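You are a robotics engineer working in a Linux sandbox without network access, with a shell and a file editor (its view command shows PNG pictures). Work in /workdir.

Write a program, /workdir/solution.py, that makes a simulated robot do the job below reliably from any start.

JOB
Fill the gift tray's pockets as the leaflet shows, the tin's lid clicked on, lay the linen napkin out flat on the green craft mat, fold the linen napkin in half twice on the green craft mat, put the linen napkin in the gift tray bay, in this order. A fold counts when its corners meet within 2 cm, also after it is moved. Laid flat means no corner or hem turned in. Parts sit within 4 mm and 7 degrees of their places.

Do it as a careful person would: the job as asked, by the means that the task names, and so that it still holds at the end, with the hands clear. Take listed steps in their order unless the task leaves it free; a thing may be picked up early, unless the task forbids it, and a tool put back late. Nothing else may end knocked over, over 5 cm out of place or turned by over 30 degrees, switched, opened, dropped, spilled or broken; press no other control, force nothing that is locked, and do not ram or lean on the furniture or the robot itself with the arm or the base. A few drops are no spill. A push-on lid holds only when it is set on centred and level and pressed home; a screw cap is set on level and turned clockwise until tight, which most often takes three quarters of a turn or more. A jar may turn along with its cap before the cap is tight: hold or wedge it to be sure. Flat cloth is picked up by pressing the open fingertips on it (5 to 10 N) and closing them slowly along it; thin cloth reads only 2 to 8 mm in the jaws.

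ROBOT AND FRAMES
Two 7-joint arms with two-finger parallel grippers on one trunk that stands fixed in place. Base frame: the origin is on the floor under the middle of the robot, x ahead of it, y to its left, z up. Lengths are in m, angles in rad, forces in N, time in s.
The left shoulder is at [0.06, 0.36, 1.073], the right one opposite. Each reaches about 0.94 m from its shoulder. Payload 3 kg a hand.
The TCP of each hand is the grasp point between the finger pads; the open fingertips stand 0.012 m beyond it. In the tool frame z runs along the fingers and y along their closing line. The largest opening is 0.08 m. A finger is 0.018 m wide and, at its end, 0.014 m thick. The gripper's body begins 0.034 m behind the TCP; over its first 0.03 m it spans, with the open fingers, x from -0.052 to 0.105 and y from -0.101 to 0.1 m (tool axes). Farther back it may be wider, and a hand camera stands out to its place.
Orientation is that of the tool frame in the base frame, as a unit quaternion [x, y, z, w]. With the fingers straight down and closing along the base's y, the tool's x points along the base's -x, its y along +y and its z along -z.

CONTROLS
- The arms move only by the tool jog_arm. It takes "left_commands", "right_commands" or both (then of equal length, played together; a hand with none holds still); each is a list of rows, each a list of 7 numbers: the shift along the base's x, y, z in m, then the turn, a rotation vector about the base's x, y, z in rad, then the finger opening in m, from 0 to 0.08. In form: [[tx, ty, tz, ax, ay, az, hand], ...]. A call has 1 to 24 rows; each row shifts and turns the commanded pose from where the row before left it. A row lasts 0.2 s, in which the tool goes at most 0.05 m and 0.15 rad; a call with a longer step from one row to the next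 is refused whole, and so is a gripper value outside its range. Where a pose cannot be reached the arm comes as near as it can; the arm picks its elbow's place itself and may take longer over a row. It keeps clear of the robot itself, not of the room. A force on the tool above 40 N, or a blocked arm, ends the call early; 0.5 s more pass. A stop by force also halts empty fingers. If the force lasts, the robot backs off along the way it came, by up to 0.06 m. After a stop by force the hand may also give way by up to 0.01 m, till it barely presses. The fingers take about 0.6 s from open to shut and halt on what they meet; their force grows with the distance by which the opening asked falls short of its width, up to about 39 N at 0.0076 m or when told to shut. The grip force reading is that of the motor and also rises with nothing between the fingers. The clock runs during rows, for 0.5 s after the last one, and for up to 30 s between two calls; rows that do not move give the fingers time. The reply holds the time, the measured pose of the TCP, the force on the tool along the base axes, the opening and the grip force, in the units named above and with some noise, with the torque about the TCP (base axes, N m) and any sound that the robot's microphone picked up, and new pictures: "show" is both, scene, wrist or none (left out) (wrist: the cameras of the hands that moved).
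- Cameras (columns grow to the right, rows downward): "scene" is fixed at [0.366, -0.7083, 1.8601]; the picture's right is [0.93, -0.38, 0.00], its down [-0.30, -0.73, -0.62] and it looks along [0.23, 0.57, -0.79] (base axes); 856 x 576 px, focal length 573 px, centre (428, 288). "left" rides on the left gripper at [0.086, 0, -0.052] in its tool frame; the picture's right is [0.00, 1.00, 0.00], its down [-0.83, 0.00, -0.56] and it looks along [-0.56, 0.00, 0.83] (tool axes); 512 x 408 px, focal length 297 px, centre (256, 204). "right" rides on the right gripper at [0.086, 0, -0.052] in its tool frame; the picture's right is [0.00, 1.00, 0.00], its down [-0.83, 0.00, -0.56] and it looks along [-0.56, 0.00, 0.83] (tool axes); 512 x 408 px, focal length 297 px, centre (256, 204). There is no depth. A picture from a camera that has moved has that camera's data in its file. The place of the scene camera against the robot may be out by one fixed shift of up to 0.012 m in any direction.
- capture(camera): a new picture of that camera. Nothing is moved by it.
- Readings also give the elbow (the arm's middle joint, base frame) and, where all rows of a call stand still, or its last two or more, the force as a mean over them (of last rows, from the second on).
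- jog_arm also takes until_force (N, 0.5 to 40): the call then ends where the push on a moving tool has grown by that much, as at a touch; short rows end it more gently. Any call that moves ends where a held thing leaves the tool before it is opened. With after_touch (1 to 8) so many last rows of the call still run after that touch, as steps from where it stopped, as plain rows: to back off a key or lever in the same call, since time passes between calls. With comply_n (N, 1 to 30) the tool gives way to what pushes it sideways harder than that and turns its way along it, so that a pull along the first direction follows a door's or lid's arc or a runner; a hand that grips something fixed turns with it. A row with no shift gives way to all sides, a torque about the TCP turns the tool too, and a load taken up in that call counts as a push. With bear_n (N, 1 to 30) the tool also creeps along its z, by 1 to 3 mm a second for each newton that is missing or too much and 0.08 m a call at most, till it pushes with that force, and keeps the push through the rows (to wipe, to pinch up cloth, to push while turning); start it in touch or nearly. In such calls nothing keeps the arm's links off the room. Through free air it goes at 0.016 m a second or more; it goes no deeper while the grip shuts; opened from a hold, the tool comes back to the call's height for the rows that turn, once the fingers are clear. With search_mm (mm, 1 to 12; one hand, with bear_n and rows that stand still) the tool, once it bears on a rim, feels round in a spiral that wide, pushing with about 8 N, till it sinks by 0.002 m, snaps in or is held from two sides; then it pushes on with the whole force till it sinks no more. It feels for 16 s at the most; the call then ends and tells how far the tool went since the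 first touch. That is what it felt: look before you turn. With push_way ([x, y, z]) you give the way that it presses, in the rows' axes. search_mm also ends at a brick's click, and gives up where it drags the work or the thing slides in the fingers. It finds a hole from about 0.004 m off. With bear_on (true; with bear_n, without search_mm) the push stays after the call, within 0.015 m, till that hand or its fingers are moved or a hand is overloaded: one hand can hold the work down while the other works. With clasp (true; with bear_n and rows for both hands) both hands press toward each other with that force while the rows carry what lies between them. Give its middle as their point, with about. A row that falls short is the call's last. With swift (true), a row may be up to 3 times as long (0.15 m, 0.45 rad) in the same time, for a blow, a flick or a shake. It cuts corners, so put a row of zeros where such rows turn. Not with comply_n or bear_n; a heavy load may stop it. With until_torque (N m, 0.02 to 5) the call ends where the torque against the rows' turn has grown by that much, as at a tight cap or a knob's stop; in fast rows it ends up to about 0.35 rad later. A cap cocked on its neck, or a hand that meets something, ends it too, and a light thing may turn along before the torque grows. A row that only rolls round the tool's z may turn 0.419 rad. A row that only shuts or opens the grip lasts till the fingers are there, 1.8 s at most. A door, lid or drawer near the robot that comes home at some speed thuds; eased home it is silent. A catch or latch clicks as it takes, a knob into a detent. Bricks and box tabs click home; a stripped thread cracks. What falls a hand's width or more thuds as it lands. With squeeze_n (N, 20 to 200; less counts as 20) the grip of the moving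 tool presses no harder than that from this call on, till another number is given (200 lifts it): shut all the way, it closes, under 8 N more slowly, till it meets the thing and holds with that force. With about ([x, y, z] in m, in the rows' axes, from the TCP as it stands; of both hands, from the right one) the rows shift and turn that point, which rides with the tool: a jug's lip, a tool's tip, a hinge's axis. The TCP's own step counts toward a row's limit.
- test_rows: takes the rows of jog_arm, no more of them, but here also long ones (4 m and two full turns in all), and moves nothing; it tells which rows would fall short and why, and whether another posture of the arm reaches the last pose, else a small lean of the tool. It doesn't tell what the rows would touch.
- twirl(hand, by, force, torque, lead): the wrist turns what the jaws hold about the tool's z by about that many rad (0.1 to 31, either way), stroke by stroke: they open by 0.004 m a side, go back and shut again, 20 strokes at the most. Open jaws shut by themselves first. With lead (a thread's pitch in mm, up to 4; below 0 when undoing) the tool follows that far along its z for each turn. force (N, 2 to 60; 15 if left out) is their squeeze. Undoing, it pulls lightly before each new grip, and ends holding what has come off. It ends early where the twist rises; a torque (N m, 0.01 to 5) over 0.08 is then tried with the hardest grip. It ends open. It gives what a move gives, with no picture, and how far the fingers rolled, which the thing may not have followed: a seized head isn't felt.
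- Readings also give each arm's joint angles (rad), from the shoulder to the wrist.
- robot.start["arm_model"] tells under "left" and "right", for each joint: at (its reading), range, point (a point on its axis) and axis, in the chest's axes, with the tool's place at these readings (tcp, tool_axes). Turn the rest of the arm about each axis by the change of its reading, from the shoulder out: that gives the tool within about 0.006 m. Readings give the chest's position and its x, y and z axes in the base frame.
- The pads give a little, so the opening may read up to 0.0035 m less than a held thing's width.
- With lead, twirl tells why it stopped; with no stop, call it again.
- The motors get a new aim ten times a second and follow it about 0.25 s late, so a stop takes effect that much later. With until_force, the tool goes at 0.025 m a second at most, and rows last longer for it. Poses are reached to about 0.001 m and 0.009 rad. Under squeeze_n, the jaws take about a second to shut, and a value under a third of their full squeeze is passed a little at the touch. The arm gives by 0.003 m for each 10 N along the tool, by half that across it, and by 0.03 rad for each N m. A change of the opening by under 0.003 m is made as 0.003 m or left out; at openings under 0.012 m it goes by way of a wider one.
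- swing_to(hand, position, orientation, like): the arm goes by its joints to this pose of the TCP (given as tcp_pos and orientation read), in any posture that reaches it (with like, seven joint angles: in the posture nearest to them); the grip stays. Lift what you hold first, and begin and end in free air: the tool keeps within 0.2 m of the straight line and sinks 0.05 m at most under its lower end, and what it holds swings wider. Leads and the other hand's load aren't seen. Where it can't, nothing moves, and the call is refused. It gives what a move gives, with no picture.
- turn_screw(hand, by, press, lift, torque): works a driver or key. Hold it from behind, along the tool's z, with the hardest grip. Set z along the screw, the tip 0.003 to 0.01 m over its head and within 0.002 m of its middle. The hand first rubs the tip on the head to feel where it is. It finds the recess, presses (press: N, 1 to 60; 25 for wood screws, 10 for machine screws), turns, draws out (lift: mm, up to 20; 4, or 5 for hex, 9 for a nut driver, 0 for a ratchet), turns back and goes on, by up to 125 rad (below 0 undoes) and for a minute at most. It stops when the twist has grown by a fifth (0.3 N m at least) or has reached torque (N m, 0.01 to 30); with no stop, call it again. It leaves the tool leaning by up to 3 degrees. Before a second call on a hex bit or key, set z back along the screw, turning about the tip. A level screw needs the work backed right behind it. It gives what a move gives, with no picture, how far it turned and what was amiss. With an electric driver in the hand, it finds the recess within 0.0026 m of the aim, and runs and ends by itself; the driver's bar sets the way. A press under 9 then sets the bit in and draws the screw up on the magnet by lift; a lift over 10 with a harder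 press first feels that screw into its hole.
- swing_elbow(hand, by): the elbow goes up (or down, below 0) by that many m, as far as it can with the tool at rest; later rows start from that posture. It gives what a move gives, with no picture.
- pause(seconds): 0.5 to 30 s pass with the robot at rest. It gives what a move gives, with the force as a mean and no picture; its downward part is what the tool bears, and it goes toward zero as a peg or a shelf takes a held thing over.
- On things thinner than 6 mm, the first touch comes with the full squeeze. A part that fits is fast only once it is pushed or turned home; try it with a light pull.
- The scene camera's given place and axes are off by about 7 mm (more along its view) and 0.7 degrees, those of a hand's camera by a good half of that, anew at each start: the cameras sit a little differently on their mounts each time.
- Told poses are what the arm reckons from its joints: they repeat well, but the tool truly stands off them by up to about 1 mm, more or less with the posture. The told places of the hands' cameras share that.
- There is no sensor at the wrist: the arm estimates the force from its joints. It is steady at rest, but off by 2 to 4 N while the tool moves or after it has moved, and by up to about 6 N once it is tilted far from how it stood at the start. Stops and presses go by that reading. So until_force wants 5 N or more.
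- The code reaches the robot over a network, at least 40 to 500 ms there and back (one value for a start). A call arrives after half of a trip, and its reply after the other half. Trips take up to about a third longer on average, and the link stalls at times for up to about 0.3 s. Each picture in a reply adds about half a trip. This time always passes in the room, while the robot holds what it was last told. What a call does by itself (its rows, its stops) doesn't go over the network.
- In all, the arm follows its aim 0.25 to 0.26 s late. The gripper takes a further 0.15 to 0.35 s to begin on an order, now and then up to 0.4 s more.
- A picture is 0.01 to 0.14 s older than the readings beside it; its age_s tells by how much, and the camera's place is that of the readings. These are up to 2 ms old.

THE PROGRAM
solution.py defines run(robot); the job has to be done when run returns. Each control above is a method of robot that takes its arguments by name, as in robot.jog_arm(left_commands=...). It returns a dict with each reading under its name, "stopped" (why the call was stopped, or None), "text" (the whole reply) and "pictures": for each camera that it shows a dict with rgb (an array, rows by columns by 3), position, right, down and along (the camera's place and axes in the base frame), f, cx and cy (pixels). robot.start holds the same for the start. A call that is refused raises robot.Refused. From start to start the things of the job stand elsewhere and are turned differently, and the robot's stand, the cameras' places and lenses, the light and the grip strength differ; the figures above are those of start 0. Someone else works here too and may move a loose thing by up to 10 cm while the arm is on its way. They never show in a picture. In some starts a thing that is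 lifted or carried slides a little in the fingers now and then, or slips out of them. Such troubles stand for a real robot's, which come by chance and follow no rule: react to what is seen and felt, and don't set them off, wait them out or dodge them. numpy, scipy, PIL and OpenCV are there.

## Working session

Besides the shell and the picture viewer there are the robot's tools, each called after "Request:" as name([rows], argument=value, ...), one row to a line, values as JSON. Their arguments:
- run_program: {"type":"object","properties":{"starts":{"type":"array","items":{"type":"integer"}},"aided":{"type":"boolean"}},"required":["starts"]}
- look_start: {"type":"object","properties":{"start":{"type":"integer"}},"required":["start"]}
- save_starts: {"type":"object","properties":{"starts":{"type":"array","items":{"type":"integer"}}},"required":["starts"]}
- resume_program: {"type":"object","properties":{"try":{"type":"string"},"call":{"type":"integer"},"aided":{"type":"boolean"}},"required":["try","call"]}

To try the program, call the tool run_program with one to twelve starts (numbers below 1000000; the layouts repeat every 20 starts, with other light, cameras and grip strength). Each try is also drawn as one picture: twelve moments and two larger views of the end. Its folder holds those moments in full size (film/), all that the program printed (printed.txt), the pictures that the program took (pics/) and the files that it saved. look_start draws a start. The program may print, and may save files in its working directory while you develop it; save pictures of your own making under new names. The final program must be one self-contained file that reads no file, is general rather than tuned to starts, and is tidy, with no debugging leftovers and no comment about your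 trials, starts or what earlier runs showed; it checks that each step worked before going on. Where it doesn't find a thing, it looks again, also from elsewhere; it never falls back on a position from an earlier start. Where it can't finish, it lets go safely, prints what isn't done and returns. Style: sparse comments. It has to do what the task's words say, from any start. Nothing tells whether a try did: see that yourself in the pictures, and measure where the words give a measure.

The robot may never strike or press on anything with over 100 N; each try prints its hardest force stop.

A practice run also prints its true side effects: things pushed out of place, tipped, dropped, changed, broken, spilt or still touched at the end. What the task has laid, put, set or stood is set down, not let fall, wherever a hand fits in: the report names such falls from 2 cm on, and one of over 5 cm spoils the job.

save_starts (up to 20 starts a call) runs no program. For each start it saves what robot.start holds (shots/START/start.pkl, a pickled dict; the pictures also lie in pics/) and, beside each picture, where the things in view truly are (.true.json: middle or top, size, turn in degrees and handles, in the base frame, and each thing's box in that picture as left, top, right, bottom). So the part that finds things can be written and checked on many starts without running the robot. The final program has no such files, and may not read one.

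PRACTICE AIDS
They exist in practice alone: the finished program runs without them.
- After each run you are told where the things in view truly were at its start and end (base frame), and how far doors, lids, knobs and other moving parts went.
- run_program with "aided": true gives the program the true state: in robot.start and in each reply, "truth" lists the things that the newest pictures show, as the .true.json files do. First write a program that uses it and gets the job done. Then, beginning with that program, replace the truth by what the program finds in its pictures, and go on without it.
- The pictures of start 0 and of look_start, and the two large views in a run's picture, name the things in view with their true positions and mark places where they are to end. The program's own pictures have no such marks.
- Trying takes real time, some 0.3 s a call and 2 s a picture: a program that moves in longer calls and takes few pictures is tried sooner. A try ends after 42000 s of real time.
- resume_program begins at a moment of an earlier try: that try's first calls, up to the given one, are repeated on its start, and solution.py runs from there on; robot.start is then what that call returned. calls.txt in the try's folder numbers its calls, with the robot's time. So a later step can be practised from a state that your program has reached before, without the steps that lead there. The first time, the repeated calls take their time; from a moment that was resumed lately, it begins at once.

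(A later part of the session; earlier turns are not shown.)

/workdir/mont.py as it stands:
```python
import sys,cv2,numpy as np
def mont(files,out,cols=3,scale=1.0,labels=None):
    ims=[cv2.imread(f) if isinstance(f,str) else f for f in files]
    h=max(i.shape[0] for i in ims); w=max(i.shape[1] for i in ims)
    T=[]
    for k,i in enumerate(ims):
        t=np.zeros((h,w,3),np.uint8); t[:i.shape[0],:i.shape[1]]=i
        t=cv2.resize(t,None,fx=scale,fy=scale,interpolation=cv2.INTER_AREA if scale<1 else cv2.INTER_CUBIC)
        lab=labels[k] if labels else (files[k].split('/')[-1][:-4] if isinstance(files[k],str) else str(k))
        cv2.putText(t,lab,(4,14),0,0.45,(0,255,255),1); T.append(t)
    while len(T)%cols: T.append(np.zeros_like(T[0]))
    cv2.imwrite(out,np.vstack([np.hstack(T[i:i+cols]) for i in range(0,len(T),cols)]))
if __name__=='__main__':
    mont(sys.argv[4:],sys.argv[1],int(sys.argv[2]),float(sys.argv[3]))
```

```bash
cd /workdir && cat src/see_cloth.py && cat lg.sh && cat tools.py && cat mock.py
```

```text
# ---------------------------------------------------------------- seeing the mat and the napkin

MAT = 0.742
SIDE = 0.335


def redness(rgb):
    light = np.log(cv2.GaussianBlur(rgb.astype(np.float32), (0, 0), 0.8) + 4)
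    return light[..., 0] - light[..., 1]


def grown(mask, by):
    return cv2.dilate(mask.astype(np.uint8), cv2.getStructuringElement(cv2.MORPH_ELLIPSE, (2 * by + 1,) * 2)) > 0


def biggest(mask, weight=None):
    labels, count = ndimage.label(mask)
    if not count:
        return mask
    return labels == 1 + np.argmax(ndimage.sum(mask if weight is None else weight, labels, range(1, count + 1)))


def hidden(view):
    """Pixels behind the hand's own fingers or at the picture's border."""
    mask = np.ones(view.size[::-1], np.uint8)
    mask[3:-3, 3:-3] = 0
    axes = np.array([[0, 1, 0], [-0.829, 0, -0.559], [-0.559, 0, 0.829]])
    for side in (-1, 1):
        box = np.array([[x, side * (view.opening / 2 + y), z] for x in (-0.013, 0.013) for y, z in
                        ((-0.002, 0.014), (0.018, 0.014), (-0.002, -0.034), (0.036, -0.034))])
        q = (box - CAMERA_AT) @ axes.T
        pixels = q[:, :2] / q[:, 2:] * view.f + view.centre
        cv2.fillConvexPoly(mask, cv2.convexHull(np.int32(pixels)), 1)
    return mask > 0


class Frame:
    """A level rectangle: local x points away from the robot, local y to its left."""

    def __init__(self, centre, yaw, half):
        self.centre, self.yaw, self.half = np.asarray(centre, float), yaw, np.asarray(half, float)
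        self.axes = np.array([heading(yaw), across(heading(yaw))])

    def local(self, xy):
        return (np.asarray(xy, float)[..., :2] - self.centre) @ self.axes.T

    def world(self, xy):
        return self.centre + np.asarray(xy, float) @ self.axes

    def holds(self, xy, margin=0.0):
        return np.all(np.abs(self.local(xy)) <= self.half - margin, axis=-1)


def enclosing(points):
    """The smallest Frame round the points."""
    yaw = wrap(np.radians(cv2.minAreaRect(np.float32(points) * 1000)[2]), np.pi / 2)
    turned = Frame((0, 0), yaw, (0, 0))
    low, high = turned.local(points).min(0), turned.local(points).max(0)
    return Frame(turned.world((low + high) / 2), yaw, (high - low) / 2)


def green_area(views):
    chart = Chart((0.7, 0.3), np.array([0.55, 0.75]), 0.003)
    green = sum(chart.draw(v, np.float32((redness(v.rgb) < -0.17) & (v.rgb[..., 1] > 0.97 * v.rgb[..., 2])), MAT) for v in views)
    green = biggest(ndimage.binary_opening(green > 0.5, iterations=2))
    return enclosing(chart.xy[green]) if green.sum() > 1000 else None


def napkin_pixels(view, mat):
    red = redness(view.rgb)
    sure = ndimage.binary_opening(red > 0.56, iterations=1)
    if sure.sum() < 150:
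        return None
    level = np.median(red[biggest(sure)])
    sure = ndimage.binary_opening(red > level - 0.17, iterations=1)
    grid = np.stack(np.meshgrid(np.arange(view.size[0]), np.arange(view.size[1])), -1)
    over_mat = mat.holds(view.on_plane(grid, MAT), 0.012)
    mask = sure | (over_mat & (red > level - 0.55)) | (grown(sure, 2) & (red > level - 0.28))
    return ndimage.binary_fill_holes(biggest(mask, sure))


class Corner:
    """A tip of an outline with the directions and straight lengths of its two edges."""

    def __init__(self, tip, edges, lengths, blunt):
        self.tip, self.edges, self.lengths, self.blunt = tip, edges, lengths, blunt
        self.angle = np.degrees(np.arccos(np.clip(edges[0] @ edges[1], -1, 1)))
        self.inward = unit(edges[0] + edges[1])
        self.doubt = (abs(self.angle - 90) / 14) ** 2 + (blunt / 0.006) ** 2 + (0.03 / min(lengths)) ** 2

    def edge_toward(self, xy):
        return int(self.edges[1] @ (xy - self.tip) > self.edges[0] @ (xy - self.tip))


class Outline:
    """The napkin's outline on a level plane, in steps of 2 mm."""
    STEP = 0.002

    def __init__(self, view, mask, z):
        contour = max(cv2.findContours(cv2.resize(mask.astype(np.uint8), None, fx=2, fy=2, interpolation=cv2.INTER_NEAREST),
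                                       cv2.RETR_EXTERNAL, cv2.CHAIN_APPROX_NONE)[0], key=len)[:, 0]
        cut = grown(hidden(view), 2)[contour[:, 1] // 2, contour[:, 0] // 2]
        pixels = ndimage.gaussian_filter1d((contour - 0.5) / 2, 2.0, axis=0, mode="wrap")
        points = view.on_plane(pixels, z)[:, :2]
        away = norm(points - view.pos[:2], axis=1)
        points = view.pos[:2] + (points - view.pos[:2]) * np.minimum(1, 0.9 / away)[:, None]
        path = np.r_[0, np.cumsum(norm(np.diff(points, axis=0), axis=1))]
        marks = np.arange(0, path[-1], self.STEP)
        self.points = np.stack([np.interp(marks, path, points[:, i]) for i in (0, 1)], 1)
        self.seen = np.interp(marks, path, 1.0 * (cut | (away > 0.9))) < 0.01
        moments = cv2.moments(np.float32(self.points * 1000))
        self.area = moments["m00"] / 1e6
        self.centre = np.array([moments["m10"], moments["m01"]]) / max(moments["m00"], 1) / 1000
        self.corners = self.find_corners()

    def covers(self, xy):
        """Distance inside the outline."""
        return cv2.pointPolygonTest(np.float32(self.points * 1000), tuple(float(c) * 1000 for c in xy[:2]), True) / 1000

    def edge(self, start, way):
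        """A line through the outline that leaves this index: point, direction, straight length."""
        run = (start + way * np.arange(3, min(190, len(self.points) // 2))) % len(self.points)
        points, n = self.points[run], 10
        for _ in range(4):
            middle = points[:min(n, 30)].mean(0)
            along = np.linalg.svd(points[:min(n, 30)] - middle)[2][0]
            along = along * np.sign(along @ (middle - self.points[start]) or 1)
            off = np.abs((points - middle) @ across(along)) > 0.002 + 0.06 * self.STEP * np.arange(len(run))
            n = max(int(np.argmax(np.r_[off | ~self.seen[run], True])), 4)
        return middle, along, (n + 3) * self.STEP

    def find_corners(self):
        p, corners = self.points, []
        if len(p) < 60:
            return corners
        back, ahead = np.roll(p, 9, 0) - p, np.roll(p, -9, 0) - p
        turn = np.sign(np.sum(p[:, 0] * np.roll(p[:, 1], -1) - p[:, 1] * np.roll(p[:, 0], -1)))
        angle = np.arctan2(turn * (ahead[:, 0] * back[:, 1] - ahead[:, 1] * back[:, 0]), np.sum(back * ahead, 1)) % (2 * np.pi)
        clear = ndimage.minimum_filter1d(self.seen, 9, mode="wrap")
        for i in np.flatnonzero((angle == ndimage.minimum_filter1d(angle, 15, mode="wrap")) & (angle < 2.4) & clear):
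            (p0, e0, l0), (p1, e1, l1) = self.edge(i, -1), self.edge(i, 1)
            if abs(e0 @ e1) < 0.95:
                tip = p0 + e0 * np.linalg.solve(np.array([e0, -e1]).T, p1 - p0)[0]
                blunt = norm(p - tip, axis=1).min()
                corners.append(Corner(tip if blunt < 0.008 else p[i], (e0, e1), (l0, l1), blunt))
        return corners
#!/bin/bash
sed -E 's/ q\[[^]]*\]//g; s/\{.seconds.: 0.5\}//; s/stops so far: [0-9]+, the hardest at [0-9]+ N//; s/hand out of reach, approached as far as the arm can/OOR/; s/ w[0-9]+ jog//' "$@" | cut -c1-${W:-200}
import json,glob,os,sys,pickle,cv2,numpy as np
from mont import mont
np.set_printoptions(precision=4,suppress=True,linewidth=200)
def loadpic(png):
    p=json.load(open(png[:-4]+'.json')); p['rgb']=cv2.imread(png)[:,:,::-1].copy(); p['file']=png; return p
def pics(run):
    files=sorted([f for f in glob.glob(run+'/pics/*.png') if not os.path.basename(f).startswith('000_')],key=lambda f:int(os.path.basename(f).split('_')[0]))
    meta=[json.loads(l) for l in open(run+'/pics.jsonl')] if os.path.exists(run+'/pics.jsonl') else []
    files=files[len(files)-len(meta):] if meta else files
    return [dict(m,file=f) for f,m in zip(files,meta)]
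def load(mods):
    g={}
    src=''.join(open(f'/workdir/src/{m}.py').read() for m in mods)
    g.update(log=lambda *a:None,tag=lambda s:None,dump=lambda *a,**k:None)
    exec(compile(src,'src','exec'),g); return g
def sheet(runs,tags,out,cols=None,scale=0.5,cams=('left','right')):
    F=[];L=[]
    for r in runs:
        for p in pics(r):
            if p['cam'] in cams and (tags is None or any(p['tag']==t or (t.endswith('*') and p['tag'].startswith(t[:-1])) for t in tags)):
                F.append(p['file']);L.append(f"{r.split('start')[-1]} {p['tag']} #{p['call']}{p['cam'][0]}")
    mont(F,out,cols or 6,scale,L)
if __name__=='__main__':
    runs=sorted(sum([glob.glob('runs/'+x) for x in sys.argv[1].split(',')],[]),key=lambda r:(r.split('_')[0],int(''.join(c for c in r.split('start')[-1].split('_')[0] if c.isdigit()) or 0)))
    sheet(runs,None if sys.argv[2]=='all' else sys.argv[2].split(','),'v/a.png',int(sys.argv[3]),float(sys.argv[4]))
import sys,os,pickle,json,numpy as np,cv2
from scipy.spatial.transform import Rotation as Rot
class Mock:
    class Refused(Exception): pass
    def __init__(s,k,g):
        s.start=pickle.load(open(f'/workdir/shots/{k}/start.pkl','rb')); s.g=g
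        T={}
        for c in('scene','left','right'):
            for t in json.load(open(f'/workdir/shots/{k}/pics/000_{c}.true.json'))['things']: T[t['name']]=t
        s.T=T; T['linen napkin']['lies_open']=1; s.start['truth']=list(T.values()); s.M=np.array(T['green craft mat']['top'][:2])
        s.st={k:v for k,v in s.start.items() if k not in('pictures','arm_model')}; s.st['text']=''
        s.yaw={h:0.0 for h in('left','right')}; s.shape=None
    def rep(s): return dict(s.st,pictures={},stopped=None)
    def jog_arm(s,**a):
        for h in('left','right'):
            rows=a.get(h+'_commands')
            if rows is None: continue
            assert 1<=len(rows)<=24
            for r in rows:
                m=3 if a.get('swift') else 1
                assert np.linalg.norm(r[:3])<=0.05*m+1e-9 and np.linalg.norm(r[3:6])<=0.15*m+1e-9 and 0<=r[6]<=0.08,r
                p=np.array(s.st[h+'_tcp_pos'])+r[:3]; R=Rot.from_rotvec(r[3:6])*Rot.from_quat(s.st[h+'_orientation'])
                s.st[h+'_tcp_pos']=p.tolist(); s.st[h+'_orientation']=R.as_quat().tolist(); s.st[h+'_grip_width']=max(r[6],0.002)
                y=R.apply([0,1,0]); s.yaw[h]+=s.g['wrap'](np.arctan2(y[1],y[0])-np.pi/2-s.yaw[h])
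                q=list(s.st[h+'_joint angles']); q[6]=(s.yaw[h]-s.g['radial'](h,p))*(1 if h=='left' else -1); s.st[h+'_joint angles']=q
                d=s.g['stretch'](h,p,R)
                if not 0.24<d<0.705 or not -3.64<q[6]<2.07: print('  !',s.g['TAG'][0],h,p.round(3),round(d,3),round(q[6],2))
        W=[np.array(s.st[h+'_tcp_pos'])-0.19*Rot.from_quat(s.st[h+'_orientation']).apply([0,0,1]) for h in('left','right')]
        if np.linalg.norm(W[0]-W[1])<0.248: print('  ! wrists',s.g['TAG'][0],np.linalg.norm(W[0]-W[1]))
        s.st['t']+=0.5+0.2*len(rows or a.get('left_commands')); return s.rep()
    def pause(s,**a): return s.rep()
    def capture(s,camera):
        R=Rot.from_quat(s.st[camera+'_orientation']); pos=np.array(s.st[camera+'_tcp_pos'])+R.apply([0.086,0,-0.052])
        p=dict(position=pos,right=R.apply([0,1,0]),down=R.apply([-0.829,0,-0.559]),along=R.apply([-0.559,0,0.829]),f=297.,cx=256,cy=204,rgb=np.zeros((408,512,3),np.uint8))
        v=s.g['View'](p); xy=v.on_plane(np.stack(np.meshgrid(np.arange(512),np.arange(408)),-1),0.743)[...,:2]
        im=p['rgb']; im[:]=(180,150,110); im[(np.abs(xy-s.M)<[0.265,0.29]).all(-1)]=(60,90,75)
        poly=s.shape(s); m=np.ones(xy.shape[:2],bool); c=poly.mean(0)
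        for a,b in zip(poly,np.roll(poly,-1,0)):
            n=np.array([a[1]-b[1],b[0]-a[0]]); m&=((xy-a)@n)*((c-a)@n)>0
        im[m]=(140,68,48)
        return dict(s.rep(),pictures={camera:p})
def shape(s):
    t=s.g['TAG'][0]; nap=s.g['NAP'][0]; sq=np.array([[0,0],[1,0],[1,1],[0,1.]])
    if t=='': return s.M+[0.02,-0.5]+sq*0.15
    if t=='A':
        e0,e1=s.g['heading'](0.3),s.g['heading'](0.3+np.pi/2); return nap.spot(0.11,0.11)+sq@np.array([e0,e1])*0.15
    if t=='D':
        e0,e1=s.g['heading'](0.6),s.g['heading'](0.6+np.pi/2); return nap.spot(0,0.03)+sq@np.array([e0,e1])*0.3
    if t.startswith('o6') or t.startswith('F2'): return nap.spot(0,0)+sq*[0.167,0.335]
    if t.startswith('o7') or t.startswith('T'): return nap.spot(0,0)+sq*0.167
    return nap.spot(0,0)+sq*0.335
if __name__=='__main__':
    src=open('/workdir/solution.py').read(); os.chdir('/workdir/mockdir')
    for k in map(int,sys.argv[1:]):
        g={}; exec(compile(src,'solution','exec'),g); g['NAP']=[]
        init=g['Napkin'].__init__
        def ini(self,*a,init=init,g=g): init(self,*a); g['NAP'].append(self)
        g['Napkin'].__init__=ini
        m=Mock(k,g); m.shape=shape; print('start',k); g['run'](m); print(' t',round(m.st['t']))
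```

```bash
cd /workdir && for k in 0 12 5; do echo "=== $k"; W=230 ./lg.sh runs/009_start$k/log.txt; done
```

```text
=== 0
{'twist': 45, 'shake': 1, 'long': 0.36, 'inset': 0.05, 'hover': 0.008, 'lean2': 30, 'g2': 0.08}
1 t2.7  R [0.4002, -0.3002, 0.9995] F[-0.4, -0.6, 1.0] g0.08 0.1N
2 t4.9  L [0.6364, 0.392, 1.2241] F[0.3, -0.6, 0.3] g0.08 0.1N
3 pic left [[0.731, -0.112, 0.745], [0.84, -0.056, 0.741], [0.839, -0.035, 0.75], [0.679, 0.05, 0.756]] 0.22 0.808
mat [0.6863 0.399 ] -0.010416288813572372 [0.2622 0.2865] origin [0.4363 0.127 ]
true mat [0.685, 0.4, 0.742]
4 t8.3  L [0.6825, 0.0379, 1.0639] F[2.1, -0.1, -1.4] g0.08 0.1N
5 pic left [[0.731, -0.112, 0.745], [0.84, -0.056, 0.741], [0.839, -0.035, 0.75], [0.679, 0.05, 0.756]] 0.22 0.808
outline 0.212 [([0.75, -0.01], 102, [0.03, 0.06], 1.6), ([0.716, -0.072], 115, [0.03, 0.05], 4.2), ([0.795, -0.112], 95, [0.02, 0.09], 2.0)]
## P
6 t10.8  L [0.772, 0.0477, 0.8556] F[1.3, 1.2, -0.8] g0.06 0.2N
7 t12.0  L [0.7723, 0.0473, 0.7676] F[-0.2, -0.1, -1.9] g0.06 0.1N
8 t13.4  L [0.7724, 0.0473, 0.7555] F[0.9, -0.2, 0.3] g0.06 0.1N
9 t16.3  L [0.7722, 0.0473, 0.7554] F[0.6, 1.2, 1.3] g0.003 14.1N
10 t17.5  L [0.7714, 0.0482, 0.7839] F[0.0, 0.9, -0.7] g0.003 14.3N
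11 t21.1  L [0.4552, 0.0656, 1.2237] F[-0.2, 1.5, -1.6] g0.003 14.1N
12 t23.5 {'swift': True} L [0.4549, 0.0651, 1.2237] F[-0.4, 1.3, -2.1] g0.003 13.7N
13 t27.7  L [0.7054, 0.5214, 0.8334] F[1.7, 1.1, -0.8] g0.003 13.9N
## A
14 t30.5  R [0.5184, 0.1781, 0.9045] F[-0.4, -0.7, 1.5] g0.08 0.1N
15 pic right [[0.549, 0.349, 0.743], [0.682, 0.326, 0.743], [0.758, 0.467, 0.779], [0.685, 0.539, 0.743]] 0.28 0.863
outline 0.375 [([0.68, 0.323], 76, [0.05, 0.05], 1.6), ([0.545, 0.348], 80, [0.06, 0.13], 0.9)]
reach 0.23460720794458453
## X
16 t33.4  R [0.4005, -0.2626, 0.9803] F[0.0, -0.5, 1.4] g0.08 0.0N
17 t34.6  L [0.7054, 0.5231, 0.7709] F[0.7, 0.8, -0.5] g0.003 14.2N
18 t37.0  L [0.7061, 0.524, 0.8398] F[0.6, -0.2, 0.5] g0.04 0.1N
19 t39.9  L [0.6491, 0.359, 0.8027] F[0.7, 1.1, -1.4] g0.04 0.0N
20 t40.9  L [0.6493, 0.3593, 0.765] F[0.8, 0.0, -0.3] g0.04 0.1N
21 t42.3  L [0.6502, 0.3593, 0.7567] F[-0.4, 0.1, 7.0] g0.0399 0.1N
22 t43.9  L [0.6661, 0.3604, 0.7572] F[-2.5, 0.5, 8.5] g0.0033 13.3N
23 t45.9  L [0.6666, 0.3612, 0.7868] F[0.5, 0.4, -1.5] g0.0026 10.4N
24 t49.7  L [0.4561, 0.0653, 1.2237] F[0.1, -0.8, -0.7] g0.0025 10.0N
25 t52.0 {'swift': True} L [0.4558, 0.0657, 1.2233] F[-0.2, -0.5, 0.2] g0.0025 10.1N
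26 t56.2  L [0.7062, 0.5218, 0.8348] F[0.9, 0.8, 0.0] g0.0026 10.0N
## A
27 t58.8  R [0.518, 0.1777, 0.9048] F[-0.3, 0.3, 1.1] g0.08 0.0N
28 pic right [[0.726, 0.355, 0.743], [0.723, 0.49, 0.797], [0.64, 0.309, 0.743], [0.508, 0.306, 0.752]] 0.37 0.84
outline 0.462 [([0.638, 0.308], 86, [0.06, 0.05], 0.4), ([0.724, 0.354], 92, [0.07, 0.09], 0.2)]
reach 0.2959287551303256
## X
29 t61.9  R [0.4005, -0.2632, 0.98] F[-1.9, 0.9, 1.8] g0.08 0.0N
30 t63.1  L [0.7069, 0.5216, 0.7722] F[0.3, -0.4, -0.7] g0.0025 10.0N
31 t65.3  L [0.708, 0.5224, 0.8422] F[1.0, 0.8, -1.1] g0.0395 0.1N
32 t69.5  L [0.6102, 0.347, 0.8047] F[1.1, 1.1, -1.1] g0.0395 0.1N
33 t70.5  L [0.6103, 0.3466, 0.767] F[-0.4, -0.1, -1.3] g0.0395 0.1N
34 t71.8  L [0.6109, 0.3474, 0.7564] F[0.3, 0.3, 3.0] g0.0396 0.5N
35 t73.4  L [0.5993, 0.3568, 0.7566] F[2.3, 0.3, 3.8] g0.0019 13.4N
36 t74.6  L [0.6, 0.3581, 0.7872] F[0.7, 0.2, -1.0] g0.0018 13.0N
37 t78.2  L [0.4556, 0.066, 1.2242] F[0.3, -0.6, -1.3] g0.0018 13.2N
38 t80.6 {'swift': True} L [0.4558, 0.0661, 1.2247] F[1.6, -0.2, -1.3] g0.0018 13.3N
39 t84.8  L [0.7052, 0.5224, 0.8332] F[0.5, 0.5, -0.1] g0.0018 13.2N
## A
40 t87.4  R [0.5177, 0.177, 0.9036] F[-0.6, -0.6, 2.5] g0.08 0.2N
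41 pic right [[0.678, 0.451, 0.778], [0.641, 0.319, 0.743], [0.554, 0.209, 0.743], [0.682, 0.345, 0.743]] 0.29 0.826
outline 0.366 [([0.66, 0.238], 111, [0.12, 0.07], 2.7), ([0.55, 0.205], 84, [0.11, 0.12], 0.3)]
reach 0.35125142539084037
42 t89.2  R [0.5562, 0.229, 0.8048] F[-1.7, -0.3, 1.9] g0.04 0.1N
43 t90.2  R [0.5553, 0.2299, 0.7663] F[-0.4, -2.0, 1.6] g0.04 0.0N
44 t91.5  R [0.5558, 0.2296, 0.7556] F[-1.0, -1.0, 3.2] g0.04 0.1N
45 t93.1  R [0.5531, 0.2456, 0.7553] F[-0.7, -1.9, 5.5] g0.0022 9.2N
46 t94.3  R [0.5535, 0.2447, 0.7856] F[-1.0, -0.2, 0.7] g0.0022 9.7N
## S3
47 t97.7  L [0.8121, 0.4869, 1.1039] F[-0.3, -0.6, -0.9] g0.0018 13.2N R [0.8066, 0.1527, 1.1046] F[-2.4, 1.6, -0.5] g0.0021 9.4N
48 t100.1 {'swift': True} L [0.8119, 0.4876, 1.1037] F[1.2, 1.9, -0.5] g0.0018 13.4N R [0.807, 0.1528, 1.1048] F[-0.7, 2.0, 0.4] g0.0021 9.9N
49 pic right [[0.831, 0.408, 1.05], [0.82, 0.291, 0.845], [0.815, 0.157, 1.094], [0.832, 0.356, 0.959]] 0.2 1.117
50 t104.2  L [0.4415, 0.4923, 0.7736] F[1.2, 1.2, -1.3] g0.0018 13.3N R [0.4376, 0.1568, 0.7746] F[-1.2, -1.6, 1.3] g0.0021 9.5N
51 t106.6  L [0.4424, 0.4944, 0.843] F[0.2, 0.7, -0.7] g0.0398 0.1N
## D
52 t109.3  L [0.669, 0.368, 1.0231] F[1.9, -0.8, -1.6] g0.0798 0.0N
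53 pic left [[0.504, 0.429, 0.743], [0.711, 0.323, 0.745], [0.434, 0.153, 0.76], [0.573, 0.355, 0.743]] 0.64 0.779
outline 0.491 [([0.716, 0.319], 70, [0.17, 0.04], 3.3)]
54 t112.3  L [0.693, 0.3119, 0.803] F[0.9, -0.8, -1.0] g0.0398 0.0N
55 t113.3  L [0.6936, 0.3113, 0.7659] F[-1.0, 0.9, 0.2] g0.0398 0.1N
56 t114.7  L [0.6933, 0.3115, 0.7557] F[-0.1, -0.9, 4.0] g0.0399 0.2N
57 t116.3  L [0.6826, 0.3012, 0.7556] F[0.7, 1.4, 2.0] g0.0022 12.1N
58 t117.5  L [0.6832, 0.3029, 0.7851] F[1.8, 0.4, -1.6] g0.0022 12.3N
## S4
59 t120.7  L [0.4301, 0.4145, 1.1127] F[1.2, 0.3, -0.7] g0.0022 12.4N R [0.4272, 0.1567, 1.1139] F[-0.4, -1.2, 0.6] g0.0021 9.7N
60 t123.0 {'swift': True} L [0.4303, 0.4141, 1.113] F[1.3, -0.9, -0.9] g0.0022 12.3N R [0.4267, 0.1571, 1.114] F[-0.6, -2.4, -0.4] g0.0021 9.5N
61 pic right [[0.349, 0.444, 0.821], [0.433, 0.413, 1.1], [0.422, 0.158, 1.101], [0.419, 0.146, 0.799]] 0.17 1.116
62 t127.3  L [0.7998, 0.349, 0.7679] F[0.7, 0.3, 0.2] g0.0022 12.6N R [0.7966, 0.0939, 0.771] F[-0.8, 3.8, 3.6] g0.0022 10.1N
63 t130.2  L [0.8007, 0.3506, 0.8365] F[0.5, 0.1, 0.3] g0.0401 0.1N R [0.7969, 0.0932, 0.8409] F[-1.5, -0.3, 0.0] g0.0401 0.0N
64 t133.7  R [0.3998, -0.2648, 0.9799] F[-1.5, -1.0, -0.3] g0.0401 0.1N
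## o4
65 t135.8  L [0.616, 0.2973, 1.1029] F[0.7, -0.2, -1.7] g0.08 0.1N
66 pic left [[0.506, 0.403, 0.743], [0.821, 0.363, 0.743], [0.846, 0.095, 0.745], [0.542, 0.075, 0.744]] 0.85 0.771
outline 0.838 [([0.543, 0.076], 90, [0.35, 0.28], 0.0), ([0.833, 0.356], 79, [0.03, 0.16], 1.9), ([0.507, 0.402], 84, [0.23, 0.37], 0.3)]
67 t137.0  L [0.6663, 0.2466, 1.1337] F[1.2, 0.2, -1.5] g0.08 0.0N
68 pic left [[0.506, 0.403, 0.743], [0.821, 0.363, 0.743], [0.846, 0.095, 0.745], [0.542, 0.075, 0.744]] 0.85 0.771
outline 0.839 [([0.543, 0.075], 90, [0.35, 0.36], 0.0), ([0.846, 0.088], 91, [0.04, 0.02], 2.1), ([0.833, 0.356], 80, [0.03, 0.16], 1.8), ([0.508, 0.401], 84, [0.23, 0.36], 0.3)]
## S5
pair 0.4185133754618777 [0.5431 0.0754] [0.5081 0.4014] 0.3278856587135332
69 t139.6  L [0.5207, 0.3814, 0.8033] F[0.1, -1.6, -1.0] g0.04 0.0N
70 t142.3  R [0.5486, 0.0997, 0.8016] F[0.5, 0.1, 2.0] g0.0401 0.0N
71 t143.3  L [0.52, 0.3806, 0.7654] F[1.0, -0.7, -0.1] g0.04 0.1N R [0.5499, 0.1003, 0.7799] F[-9.8, -6.9, 31.7] g0.0408 2.5N
72 t144.3  L [0.5206, 0.3805, 0.7631] F[0.6, -1.2, -1.5] g0.04 0.1N R [0.5496, 0.1005, 0.7796] F[-2.3, -1.5, 6.3] g0.0403 0.8N  stopped in row 2 (right hand): the force on the tool passed its limit at 40 N (the readings are from a
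73 t145.9  L [0.52, 0.3797, 0.7575] F[0.3, -1.5, -2.2] g0.04 0.1N R [0.5509, 0.101, 0.7788] F[-1.9, -1.4, 7.2] g0.0404 1.2N  stopped in row 6 (right hand): the force on the tool passed its limit at 43 N (the readings are from afte
74 t147.8  L [0.5217, 0.3637, 0.7583] F[0.6, 1.3, -1.6] g0.0 30.1N R [0.5504, 0.1151, 0.7803] F[0.3, -6.0, 8.3] g0.0 29.1N 
75 t149.0  L [0.522, 0.3634, 0.7887] F[1.8, 0.8, -2.1] g0.0 30.1N R [0.5497, 0.1156, 0.8098] F[-0.3, -0.3, 0.1] g0.0 28.6N 
TROUBLE the left hand holds no cloth
=== 12
{'twist': 135, 'shake': 0, 'long': 0.29, 'inset': 0.05, 'hover': 0.008, 'lean2': 0, 'g2': 0.08}
1 t1.6  R [0.3997, -0.3006, 0.9993] F[1.6, -3.0, 0.2] g0.08 0.0N
2 t3.4  L [0.612, 0.3916, 1.2227] F[-1.1, -2.3, 0.7] g0.08 0.1N
3 pic left [[0.581, -0.112, 0.745], [0.69, -0.056, 0.741], [0.689, -0.035, 0.75], [0.529, 0.05, 0.756]] 0.22 0.808
4 t4.9  L [0.5398, 0.399, 1.2236] F[-1.8, -0.9, 1.1] g0.08 0.1N
5 pic left [[0.581, -0.112, 0.745], [0.69, -0.056, 0.741], [0.689, -0.035, 0.75], [0.529, 0.05, 0.756]] 0.22 0.808
mat [0.534  0.4035] 0.0 [0.258  0.2835] origin [0.366 0.132]
true mat [0.535, 0.4, 0.742]
6 t7.8  L [0.6153, 0.0007, 1.0643] F[-0.2, 0.8, 3.6] g0.08 0.0N
7 pic left [[0.581, -0.112, 0.745], [0.69, -0.056, 0.741], [0.689, -0.035, 0.75], [0.529, 0.05, 0.756]] 0.22 0.808
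outline 0.193 [([0.529, 0.049], 95, [0.06, 0.04], 1.0), ([0.571, 0.003], 111, [0.04, 0.03], 3.9), ([0.566, -0.087], 80, [0.03, 0.03], 3.3), ([0.614, -0.103], 110, [0.04, 0.03], 3.4), ([0.644, -0.109], 82, [0.03, 0.03], 2.1), ([0.6
## P
8 t9.9  L [0.6156, 0.0512, 0.8554] F[-1.1, -1.8, 1.0] g0.06 0.0N
9 t11.2  L [0.6152, 0.0515, 0.7674] F[-0.8, 0.6, 1.3] g0.06 0.0N
10 t12.7  L [0.6155, 0.0514, 0.7551] F[0.6, -0.5, 2.5] g0.06 0.2N
11 t14.9  L [0.6153, 0.0514, 0.7556] F[-1.1, -1.1, 1.9] g0.0077 2.8N
12 t16.2  L [0.6155, 0.0516, 0.7861] F[-1.8, -1.6, -0.9] g0.0032 6.6N
13 t19.6  L [0.3861, 0.0697, 1.2243] F[-2.6, -1.7, 0.3] g0.0032 6.6N
14 t23.8  L [0.6309, 0.5278, 0.8348] F[-1.0, -2.5, 1.5] g0.0032 7.1N
## A
15 t26.7  R [0.4458, 0.1834, 0.904] F[0.7, -1.3, -0.2] g0.08 0.1N
16 pic right [[0.529, 0.332, 0.747], [0.666, 0.405, 0.743], [0.671, 0.461, 0.79], [0.589, 0.552, 0.752]] 0.26 0.864
outline 0.317 [([0.529, 0.337], 81, [0.12, 0.1], 0.8)]
reach 0.2131727167473163
## X
17 t30.5  R [0.4001, -0.2571, 0.9801] F[-0.3, -1.5, -0.8] g0.08 0.1N
18 t31.8  L [0.6317, 0.5274, 0.7737] F[-2.8, -0.9, 1.7] g0.0032 7.2N
19 t34.0  L [0.6325, 0.5268, 0.8449] F[-2.6, -0.8, -1.4] g0.0401 0.1N
20 t36.0  L [0.5379, 0.4373, 0.8053] F[-1.0, -1.9, 1.6] g0.0401 0.2N
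21 t37.7  L [0.5366, 0.4365, 0.7674] F[-0.8, -2.7, 1.0] g0.0401 0.0N
22 t39.2  L [0.5366, 0.4367, 0.7561] F[-0.2, -3.3, 0.9] g0.0401 0.0N
23 t41.6  L [0.5359, 0.453, 0.7557] F[-2.3, -2.1, 0.5] g0.0011 31.5N
24 t42.9  L [0.536, 0.4522, 0.7871] F[-2.1, -0.9, 0.4] g0.0011 31.3N
TROUBLE the left hand holds no cloth
=== 5
{'twist': 90, 'shake': 0, 'long': 0.29, 'inset': 0.03, 'hover': 0, 'lean2': 0, 'g2': 0.08}
1 t1.2  R [0.3997, -0.2991, 1.0] F[0.8, 1.2, -1.5] g0.0799 0.1N
2 t3.2  L [0.5888, 0.38, 1.2246] F[-0.9, 0.1, 0.1] g0.0799 0.1N
3 pic left [[0.581, -0.112, 0.745], [0.69, -0.056, 0.741], [0.689, -0.035, 0.75], [0.529, 0.05, 0.756]] 0.22 0.808
mat [0.552 0.399] 0.0 [0.243 0.285] origin [0.369 0.126]
true mat [0.535, 0.4, 0.742]
4 t6.1  L [0.6191, 0.0041, 1.064] F[-1.3, 1.3, -1.0] g0.0799 0.0N
5 pic left [[0.581, -0.112, 0.745], [0.69, -0.056, 0.741], [0.689, -0.035, 0.75], [0.529, 0.05, 0.756]] 0.22 0.808
outline 0.197 [([0.53, 0.051], 118, [0.05, 0.04], 4.8), ([0.569, 0.002], 96, [0.04, 0.02], 2.1), ([0.605, -0.003], 88, [0.01, 0.01], 4.7), ([0.56, -0.085], 81, [0.03, 0.03], 3.4), ([0.61, -0.106], 108, [0.04, 0.02], 3.4), ([0.643,
## P
6 t8.3  L [0.6106, 0.0704, 0.8556] F[-0.1, -1.3, 0.3] g0.0599 0.0N
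7 t9.6  L [0.6108, 0.0703, 0.7681] F[0.0, -0.9, 0.9] g0.0599 0.1N
8 t11.2  L [0.6109, 0.0698, 0.7564] F[-0.9, 0.8, 2.4] g0.0599 0.2N
9 t13.5  L [0.6108, 0.0699, 0.7561] F[0.7, 0.1, 1.4] g0.0035 4.8N
10 t14.9  L [0.6098, 0.0699, 0.7869] F[-0.8, -1.0, -1.9] g0.0035 5.0N
11 t18.4  L [0.3866, 0.0633, 1.2247] F[-0.4, -1.4, -0.3] g0.0035 5.0N
12 t22.7  L [0.6316, 0.5216, 0.8357] F[-1.1, -0.9, -0.2] g0.0035 5.0N
## A
13 t26.3  R [0.4501, 0.1777, 0.9051] F[-0.2, -0.3, -0.9] g0.0799 0.0N
14 pic right [[0.483, 0.334, 0.748], [0.582, 0.292, 0.743], [0.697, 0.518, 0.743], [0.576, 0.535, 0.76]] 0.25 0.86
outline 0.337 [([0.58, 0.289], 86, [0.11, 0.08], 0.5), ([0.485, 0.336], 109, [0.04, 0.11], 2.7)]
reach 0.2376551214381612
## X
15 t30.4  R [0.4005, -0.2645, 0.9803] F[0.7, 0.7, -1.3] g0.0799 0.0N
16 t31.7  L [0.63, 0.5209, 0.7745] F[0.4, -1.2, 0.6] g0.0035 5.5N
17 t38.4  L [0.6282, 0.5203, 0.8456] F[-0.2, -0.2, -1.6] g0.0405 0.0N
18 t40.9  L [0.493, 0.3348, 0.8056] F[2.2, 0.8, -0.6] g0.0405 0.1N
19 t42.0  L [0.4931, 0.335, 0.7669] F[-0.4, -1.7, -0.4] g0.0405 0.1N
20 t43.6  L [0.4938, 0.3347, 0.7565] F[1.5, -1.5, 3.0] g0.0402 0.2N
21 t45.8  L [0.4795, 0.3416, 0.7563] F[1.0, -1.2, 2.7] g0.0016 33.3N
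22 t47.1  L [0.4781, 0.3409, 0.7879] F[2.0, -0.6, -1.3] g0.0016 33.6N
23 t50.8  L [0.3875, 0.0624, 1.2258] F[-0.8, 1.0, -0.6] g0.0016 34.1N
24 t55.2  L [0.6316, 0.5216, 0.8346] F[0.5, -1.9, -1.3] g0.0016 33.7N
## A
25 t57.9  R [0.45, 0.1781, 0.9049] F[1.4, -0.3, -0.6] g0.0799 0.1N
26 pic right [[0.629, 0.517, 0.832], [0.443, 0.348, 0.743], [0.547, 0.16, 0.743], [0.435, 0.411, 0.749]] 0.45 0.841
outline 0.523 [([0.441, 0.345], 97, [0.04, 0.07], 1.0)]
reach 0.37188425824095295
## X
27 t61.2  R [0.4005, -0.2633, 0.9807] F[0.3, 1.7, -0.3] g0.0799 0.0N
28 t62.5  L [0.63, 0.5206, 0.7727] F[1.2, -2.0, 1.0] g0.0016 33.2N
29 t64.8  L [0.6293, 0.5191, 0.843] F[1.3, -0.9, -1.2] g0.0394 0.1N
30 t67.1  L [0.5443, 0.179, 0.8053] F[-1.0, -0.2, -0.8] g0.0394 0.0N
31 t68.3  L [0.5436, 0.1794, 0.7672] F[0.8, 0.0, 0.4] g0.0394 0.1N
32 t69.8  L [0.5443, 0.1788, 0.7556] F[0.7, 0.1, 0.6] g0.0394 0.0N
33 t71.5  L [0.5438, 0.1792, 0.7565] F[-0.3, -0.4, 2.2] g0.0022 17.3N
34 t72.8  L [0.5423, 0.1772, 0.7875] F[1.6, -0.5, -0.5] g0.0022 17.8N
35 t76.1  L [0.3867, 0.0627, 1.2253] F[1.6, -0.6, 1.2] g0.0022 17.0N
36 t80.4  L [0.6314, 0.5215, 0.8367] F[-0.7, -0.9, 0.2] g0.0022 17.1N
## A
37 t83.9  R [0.4503, 0.1776, 0.9054] F[0.3, 0.1, -0.8] g0.0799 0.1N
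38 pic right [[0.561, 0.188, 0.743], [0.496, 0.401, 0.751], [0.624, 0.508, 0.822], [0.493, 0.347, 0.752]] 0.37 0.839
outline 0.444 []
reach 0.3411292673809405
TROUBLE no corner came free
```

```bash
cd /workdir && python3 tools.py '009_*' A 6 0.5 && python3 -c "
import cv2; print(cv2.imread('v/a.png').shape)"
```

```text
(1020, 1536, 3)
```

View /workdir/v/a.png

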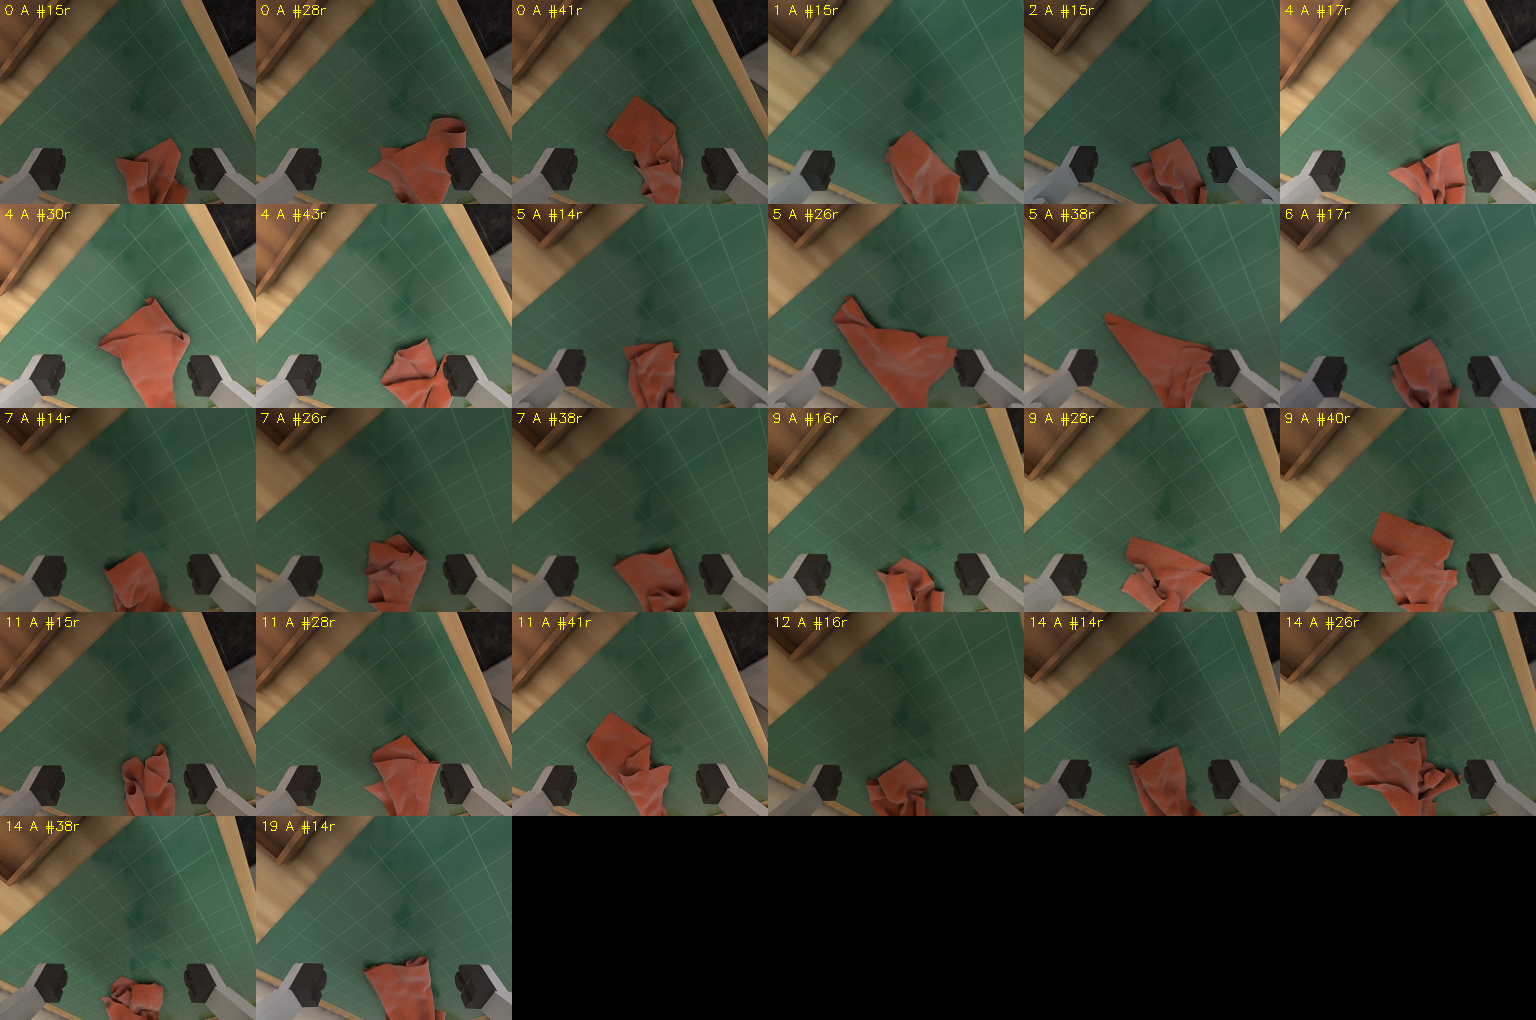

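```bash
cd /workdir && for k in 6 1 2 19; do echo "=== $k"; W=260 ./lg.sh runs/009_start$k/log.txt | sed -n '/## A/,$p' | grep -v '^##' | awk 'NR!=1 && NR!=5 && NR!=6 && NR!=7 && NR!=8 && NR!=9'; done; ls runs/009_start6 runs/009_start6/film
```

```text
=== 6
17 pic right [[0.498, 0.261, 0.745], [0.604, 0.328, 0.745], [0.688, 0.415, 0.772], [0.595, 0.471, 0.743]] 0.29 0.854
outline 0.369 [([0.499, 0.264], 79, [0.13, 0.1], 0.8)]
reach 0.248912599185725
23 t38.1  L [0.5245, 0.3643, 0.7559] F[0.8, 0.1, -0.6] g0.0403 0.1N
24 t40.5  L [0.5263, 0.3807, 0.7559] F[0.1, -1.5, -0.4] g0.0005 0.1N
25 t41.8  L [0.526, 0.3803, 0.7874] F[0.0, -0.2, -0.3] g0.0005 0.1N
TROUBLE the left hand holds no cloth
=== 1
15 pic right [[0.51, 0.187, 0.743], [0.623, 0.229, 0.743], [0.706, 0.389, 0.753], [0.609, 0.403, 0.743]] 0.29 0.854
outline 0.403 [([0.619, 0.221], 107, [0.07, 0.03], 3.2), ([0.509, 0.183], 79, [0.15, 0.09], 0.7)]
reach 0.26225802723375563
21 t47.1  L [0.5173, 0.2865, 0.7558] F[-0.9, 0.4, 2.6] g0.0396 0.0N
22 t49.1  L [0.5172, 0.3027, 0.7559] F[-0.9, 1.1, 2.2] g0.0 29.8N
23 t50.6  L [0.5159, 0.302, 0.7874] F[-1.3, 1.7, 0.3] g0.0 29.2N
TROUBLE the left hand holds no cloth
=== 2
15 pic right [[0.507, 0.227, 0.744], [0.574, 0.28, 0.743], [0.663, 0.358, 0.795], [0.59, 0.428, 0.743]] 0.29 0.869
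outline 0.38 [([0.584, 0.22], 118, [0.09, 0.04], 4.8), ([0.657, 0.233], 97, [0.06, 0.21], 0.7), ([0.506, 0.227], 81, [0.23, 0.09], 0.6)]
reach 0.2353408804946424
21 t38.6  L [0.5382, 0.3263, 0.7561] F[0.4, 0.1, 1.8] g0.04 0.1N
22 t40.2  L [0.5416, 0.342, 0.7557] F[-0.2, -0.6, 1.5] g0.0 25.4N
23 t41.5  L [0.5417, 0.3425, 0.7874] F[0.7, 0.3, 0.6] g0.0 25.8N
TROUBLE the left hand holds no cloth
=== 19
14 pic right [[0.496, 0.257, 0.743], [0.621, 0.207, 0.743], [0.693, 0.348, 0.743], [0.568, 0.442, 0.758]] 0.3 0.857
outline 0.395 [([0.616, 0.196], 94, [0.07, 0.22], 0.4), ([0.477, 0.248], 73, [0.26, 0.05], 3.3)]
reach 0.22649526039720988
20 t42.2  L [0.6495, 0.2953, 0.7555] F[0.3, -1.0, 0.2] g0.04 0.0N
21 t44.2  L [0.6557, 0.3098, 0.7553] F[0.9, -1.2, -0.2] g0.0 0.0N
22 t45.7  L [0.6565, 0.3094, 0.7868] F[0.0, -1.2, -0.2] g0.0 0.0N
TROUBLE the left hand holds no cloth
runs/009_start6:
calls.txt
film
film.png
log.txt
pics
pics.jsonl
printed.txt
solution.py

runs/009_start6/film:
00_0s.png
01_7s.png
02_7s.png
03_13s.png
04_20s.png
05_20s.png
06_27s.png
07_27s.png
08_34s.png
09_41s.png
10_41s.png
11_42s.png
```

```bash
cd /workdir && python3 tools.py '009_start9,009_start11,009_start0' 'S3,D,S4,o4' 5 0.6
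```

```text
(no output)
```

View /workdir/v/a.png

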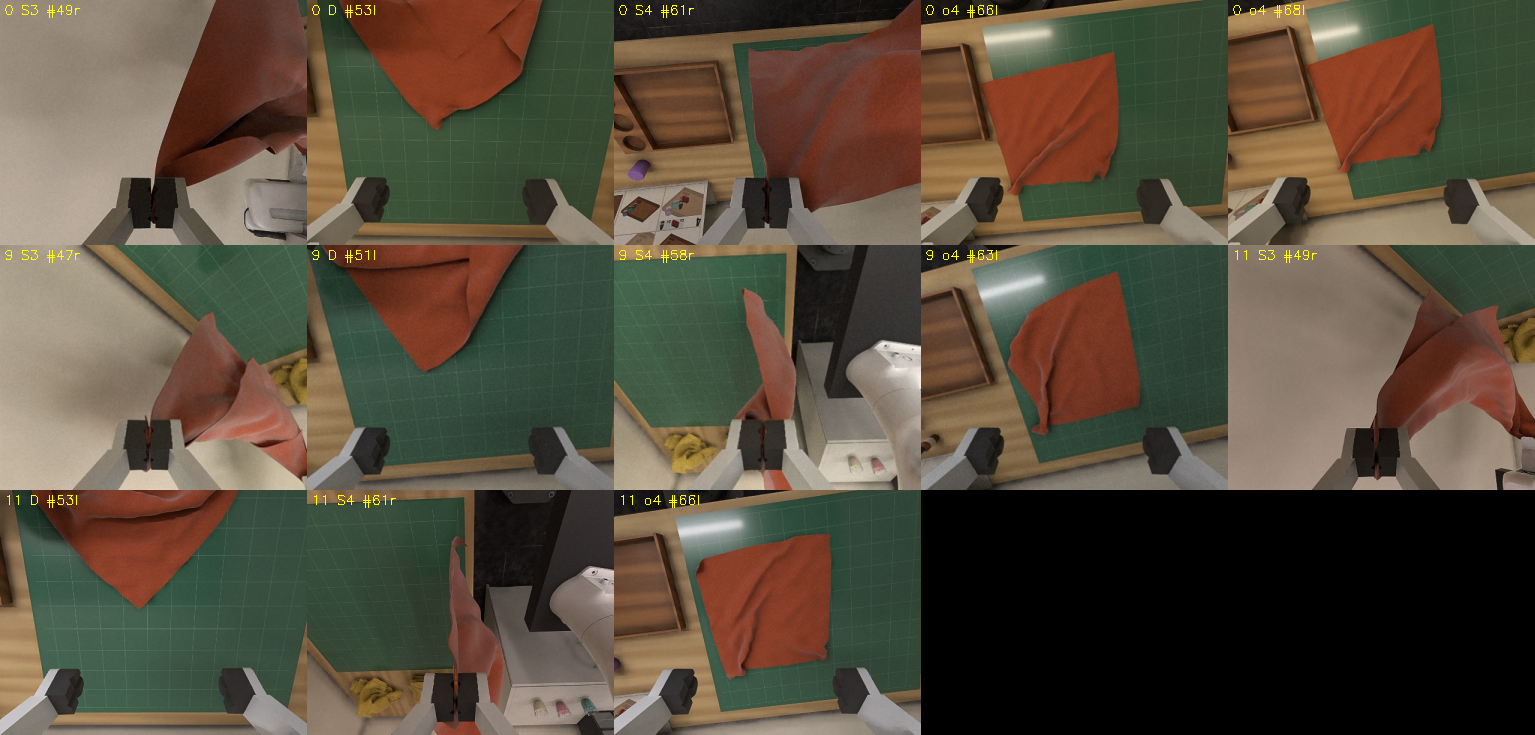

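```bash
cd /workdir && cat mont.py; python3 -c "
import cv2,glob
from mont import mont
F=[sorted(glob.glob(f'runs/009_start{k}/film/*.png'))[i] for k in (6,1,19) for i in (-3,-1)]
print(cv2.imread(F[0]).shape)
mont(F,'v/a.png',2,0.8,F)"
```

```text
import sys,cv2,numpy as np
def mont(files,out,cols=3,scale=1.0,labels=None):
    ims=[cv2.imread(f) if isinstance(f,str) else f for f in files]
    h=max(i.shape[0] for i in ims); w=max(i.shape[1] for i in ims)
    T=[]
    for k,i in enumerate(ims):
        t=np.zeros((h,w,3),np.uint8); t[:i.shape[0],:i.shape[1]]=i
        t=cv2.resize(t,None,fx=scale,fy=scale,interpolation=cv2.INTER_AREA if scale<1 else cv2.INTER_CUBIC)
        lab=labels[k] if labels else (files[k].split('/')[-1][:-4] if isinstance(files[k],str) else str(k))
        cv2.putText(t,lab,(4,14),0,0.45,(0,255,255),1); T.append(t)
    while len(T)%cols: T.append(np.zeros_like(T[0]))
    cv2.imwrite(out,np.vstack([np.hstack(T[i:i+cols]) for i in range(0,len(T),cols)]))
if __name__=='__main__':
    mont(sys.argv[4:],sys.argv[1],int(sys.argv[2]),float(sys.argv[3]))
(400, 640, 3)
```

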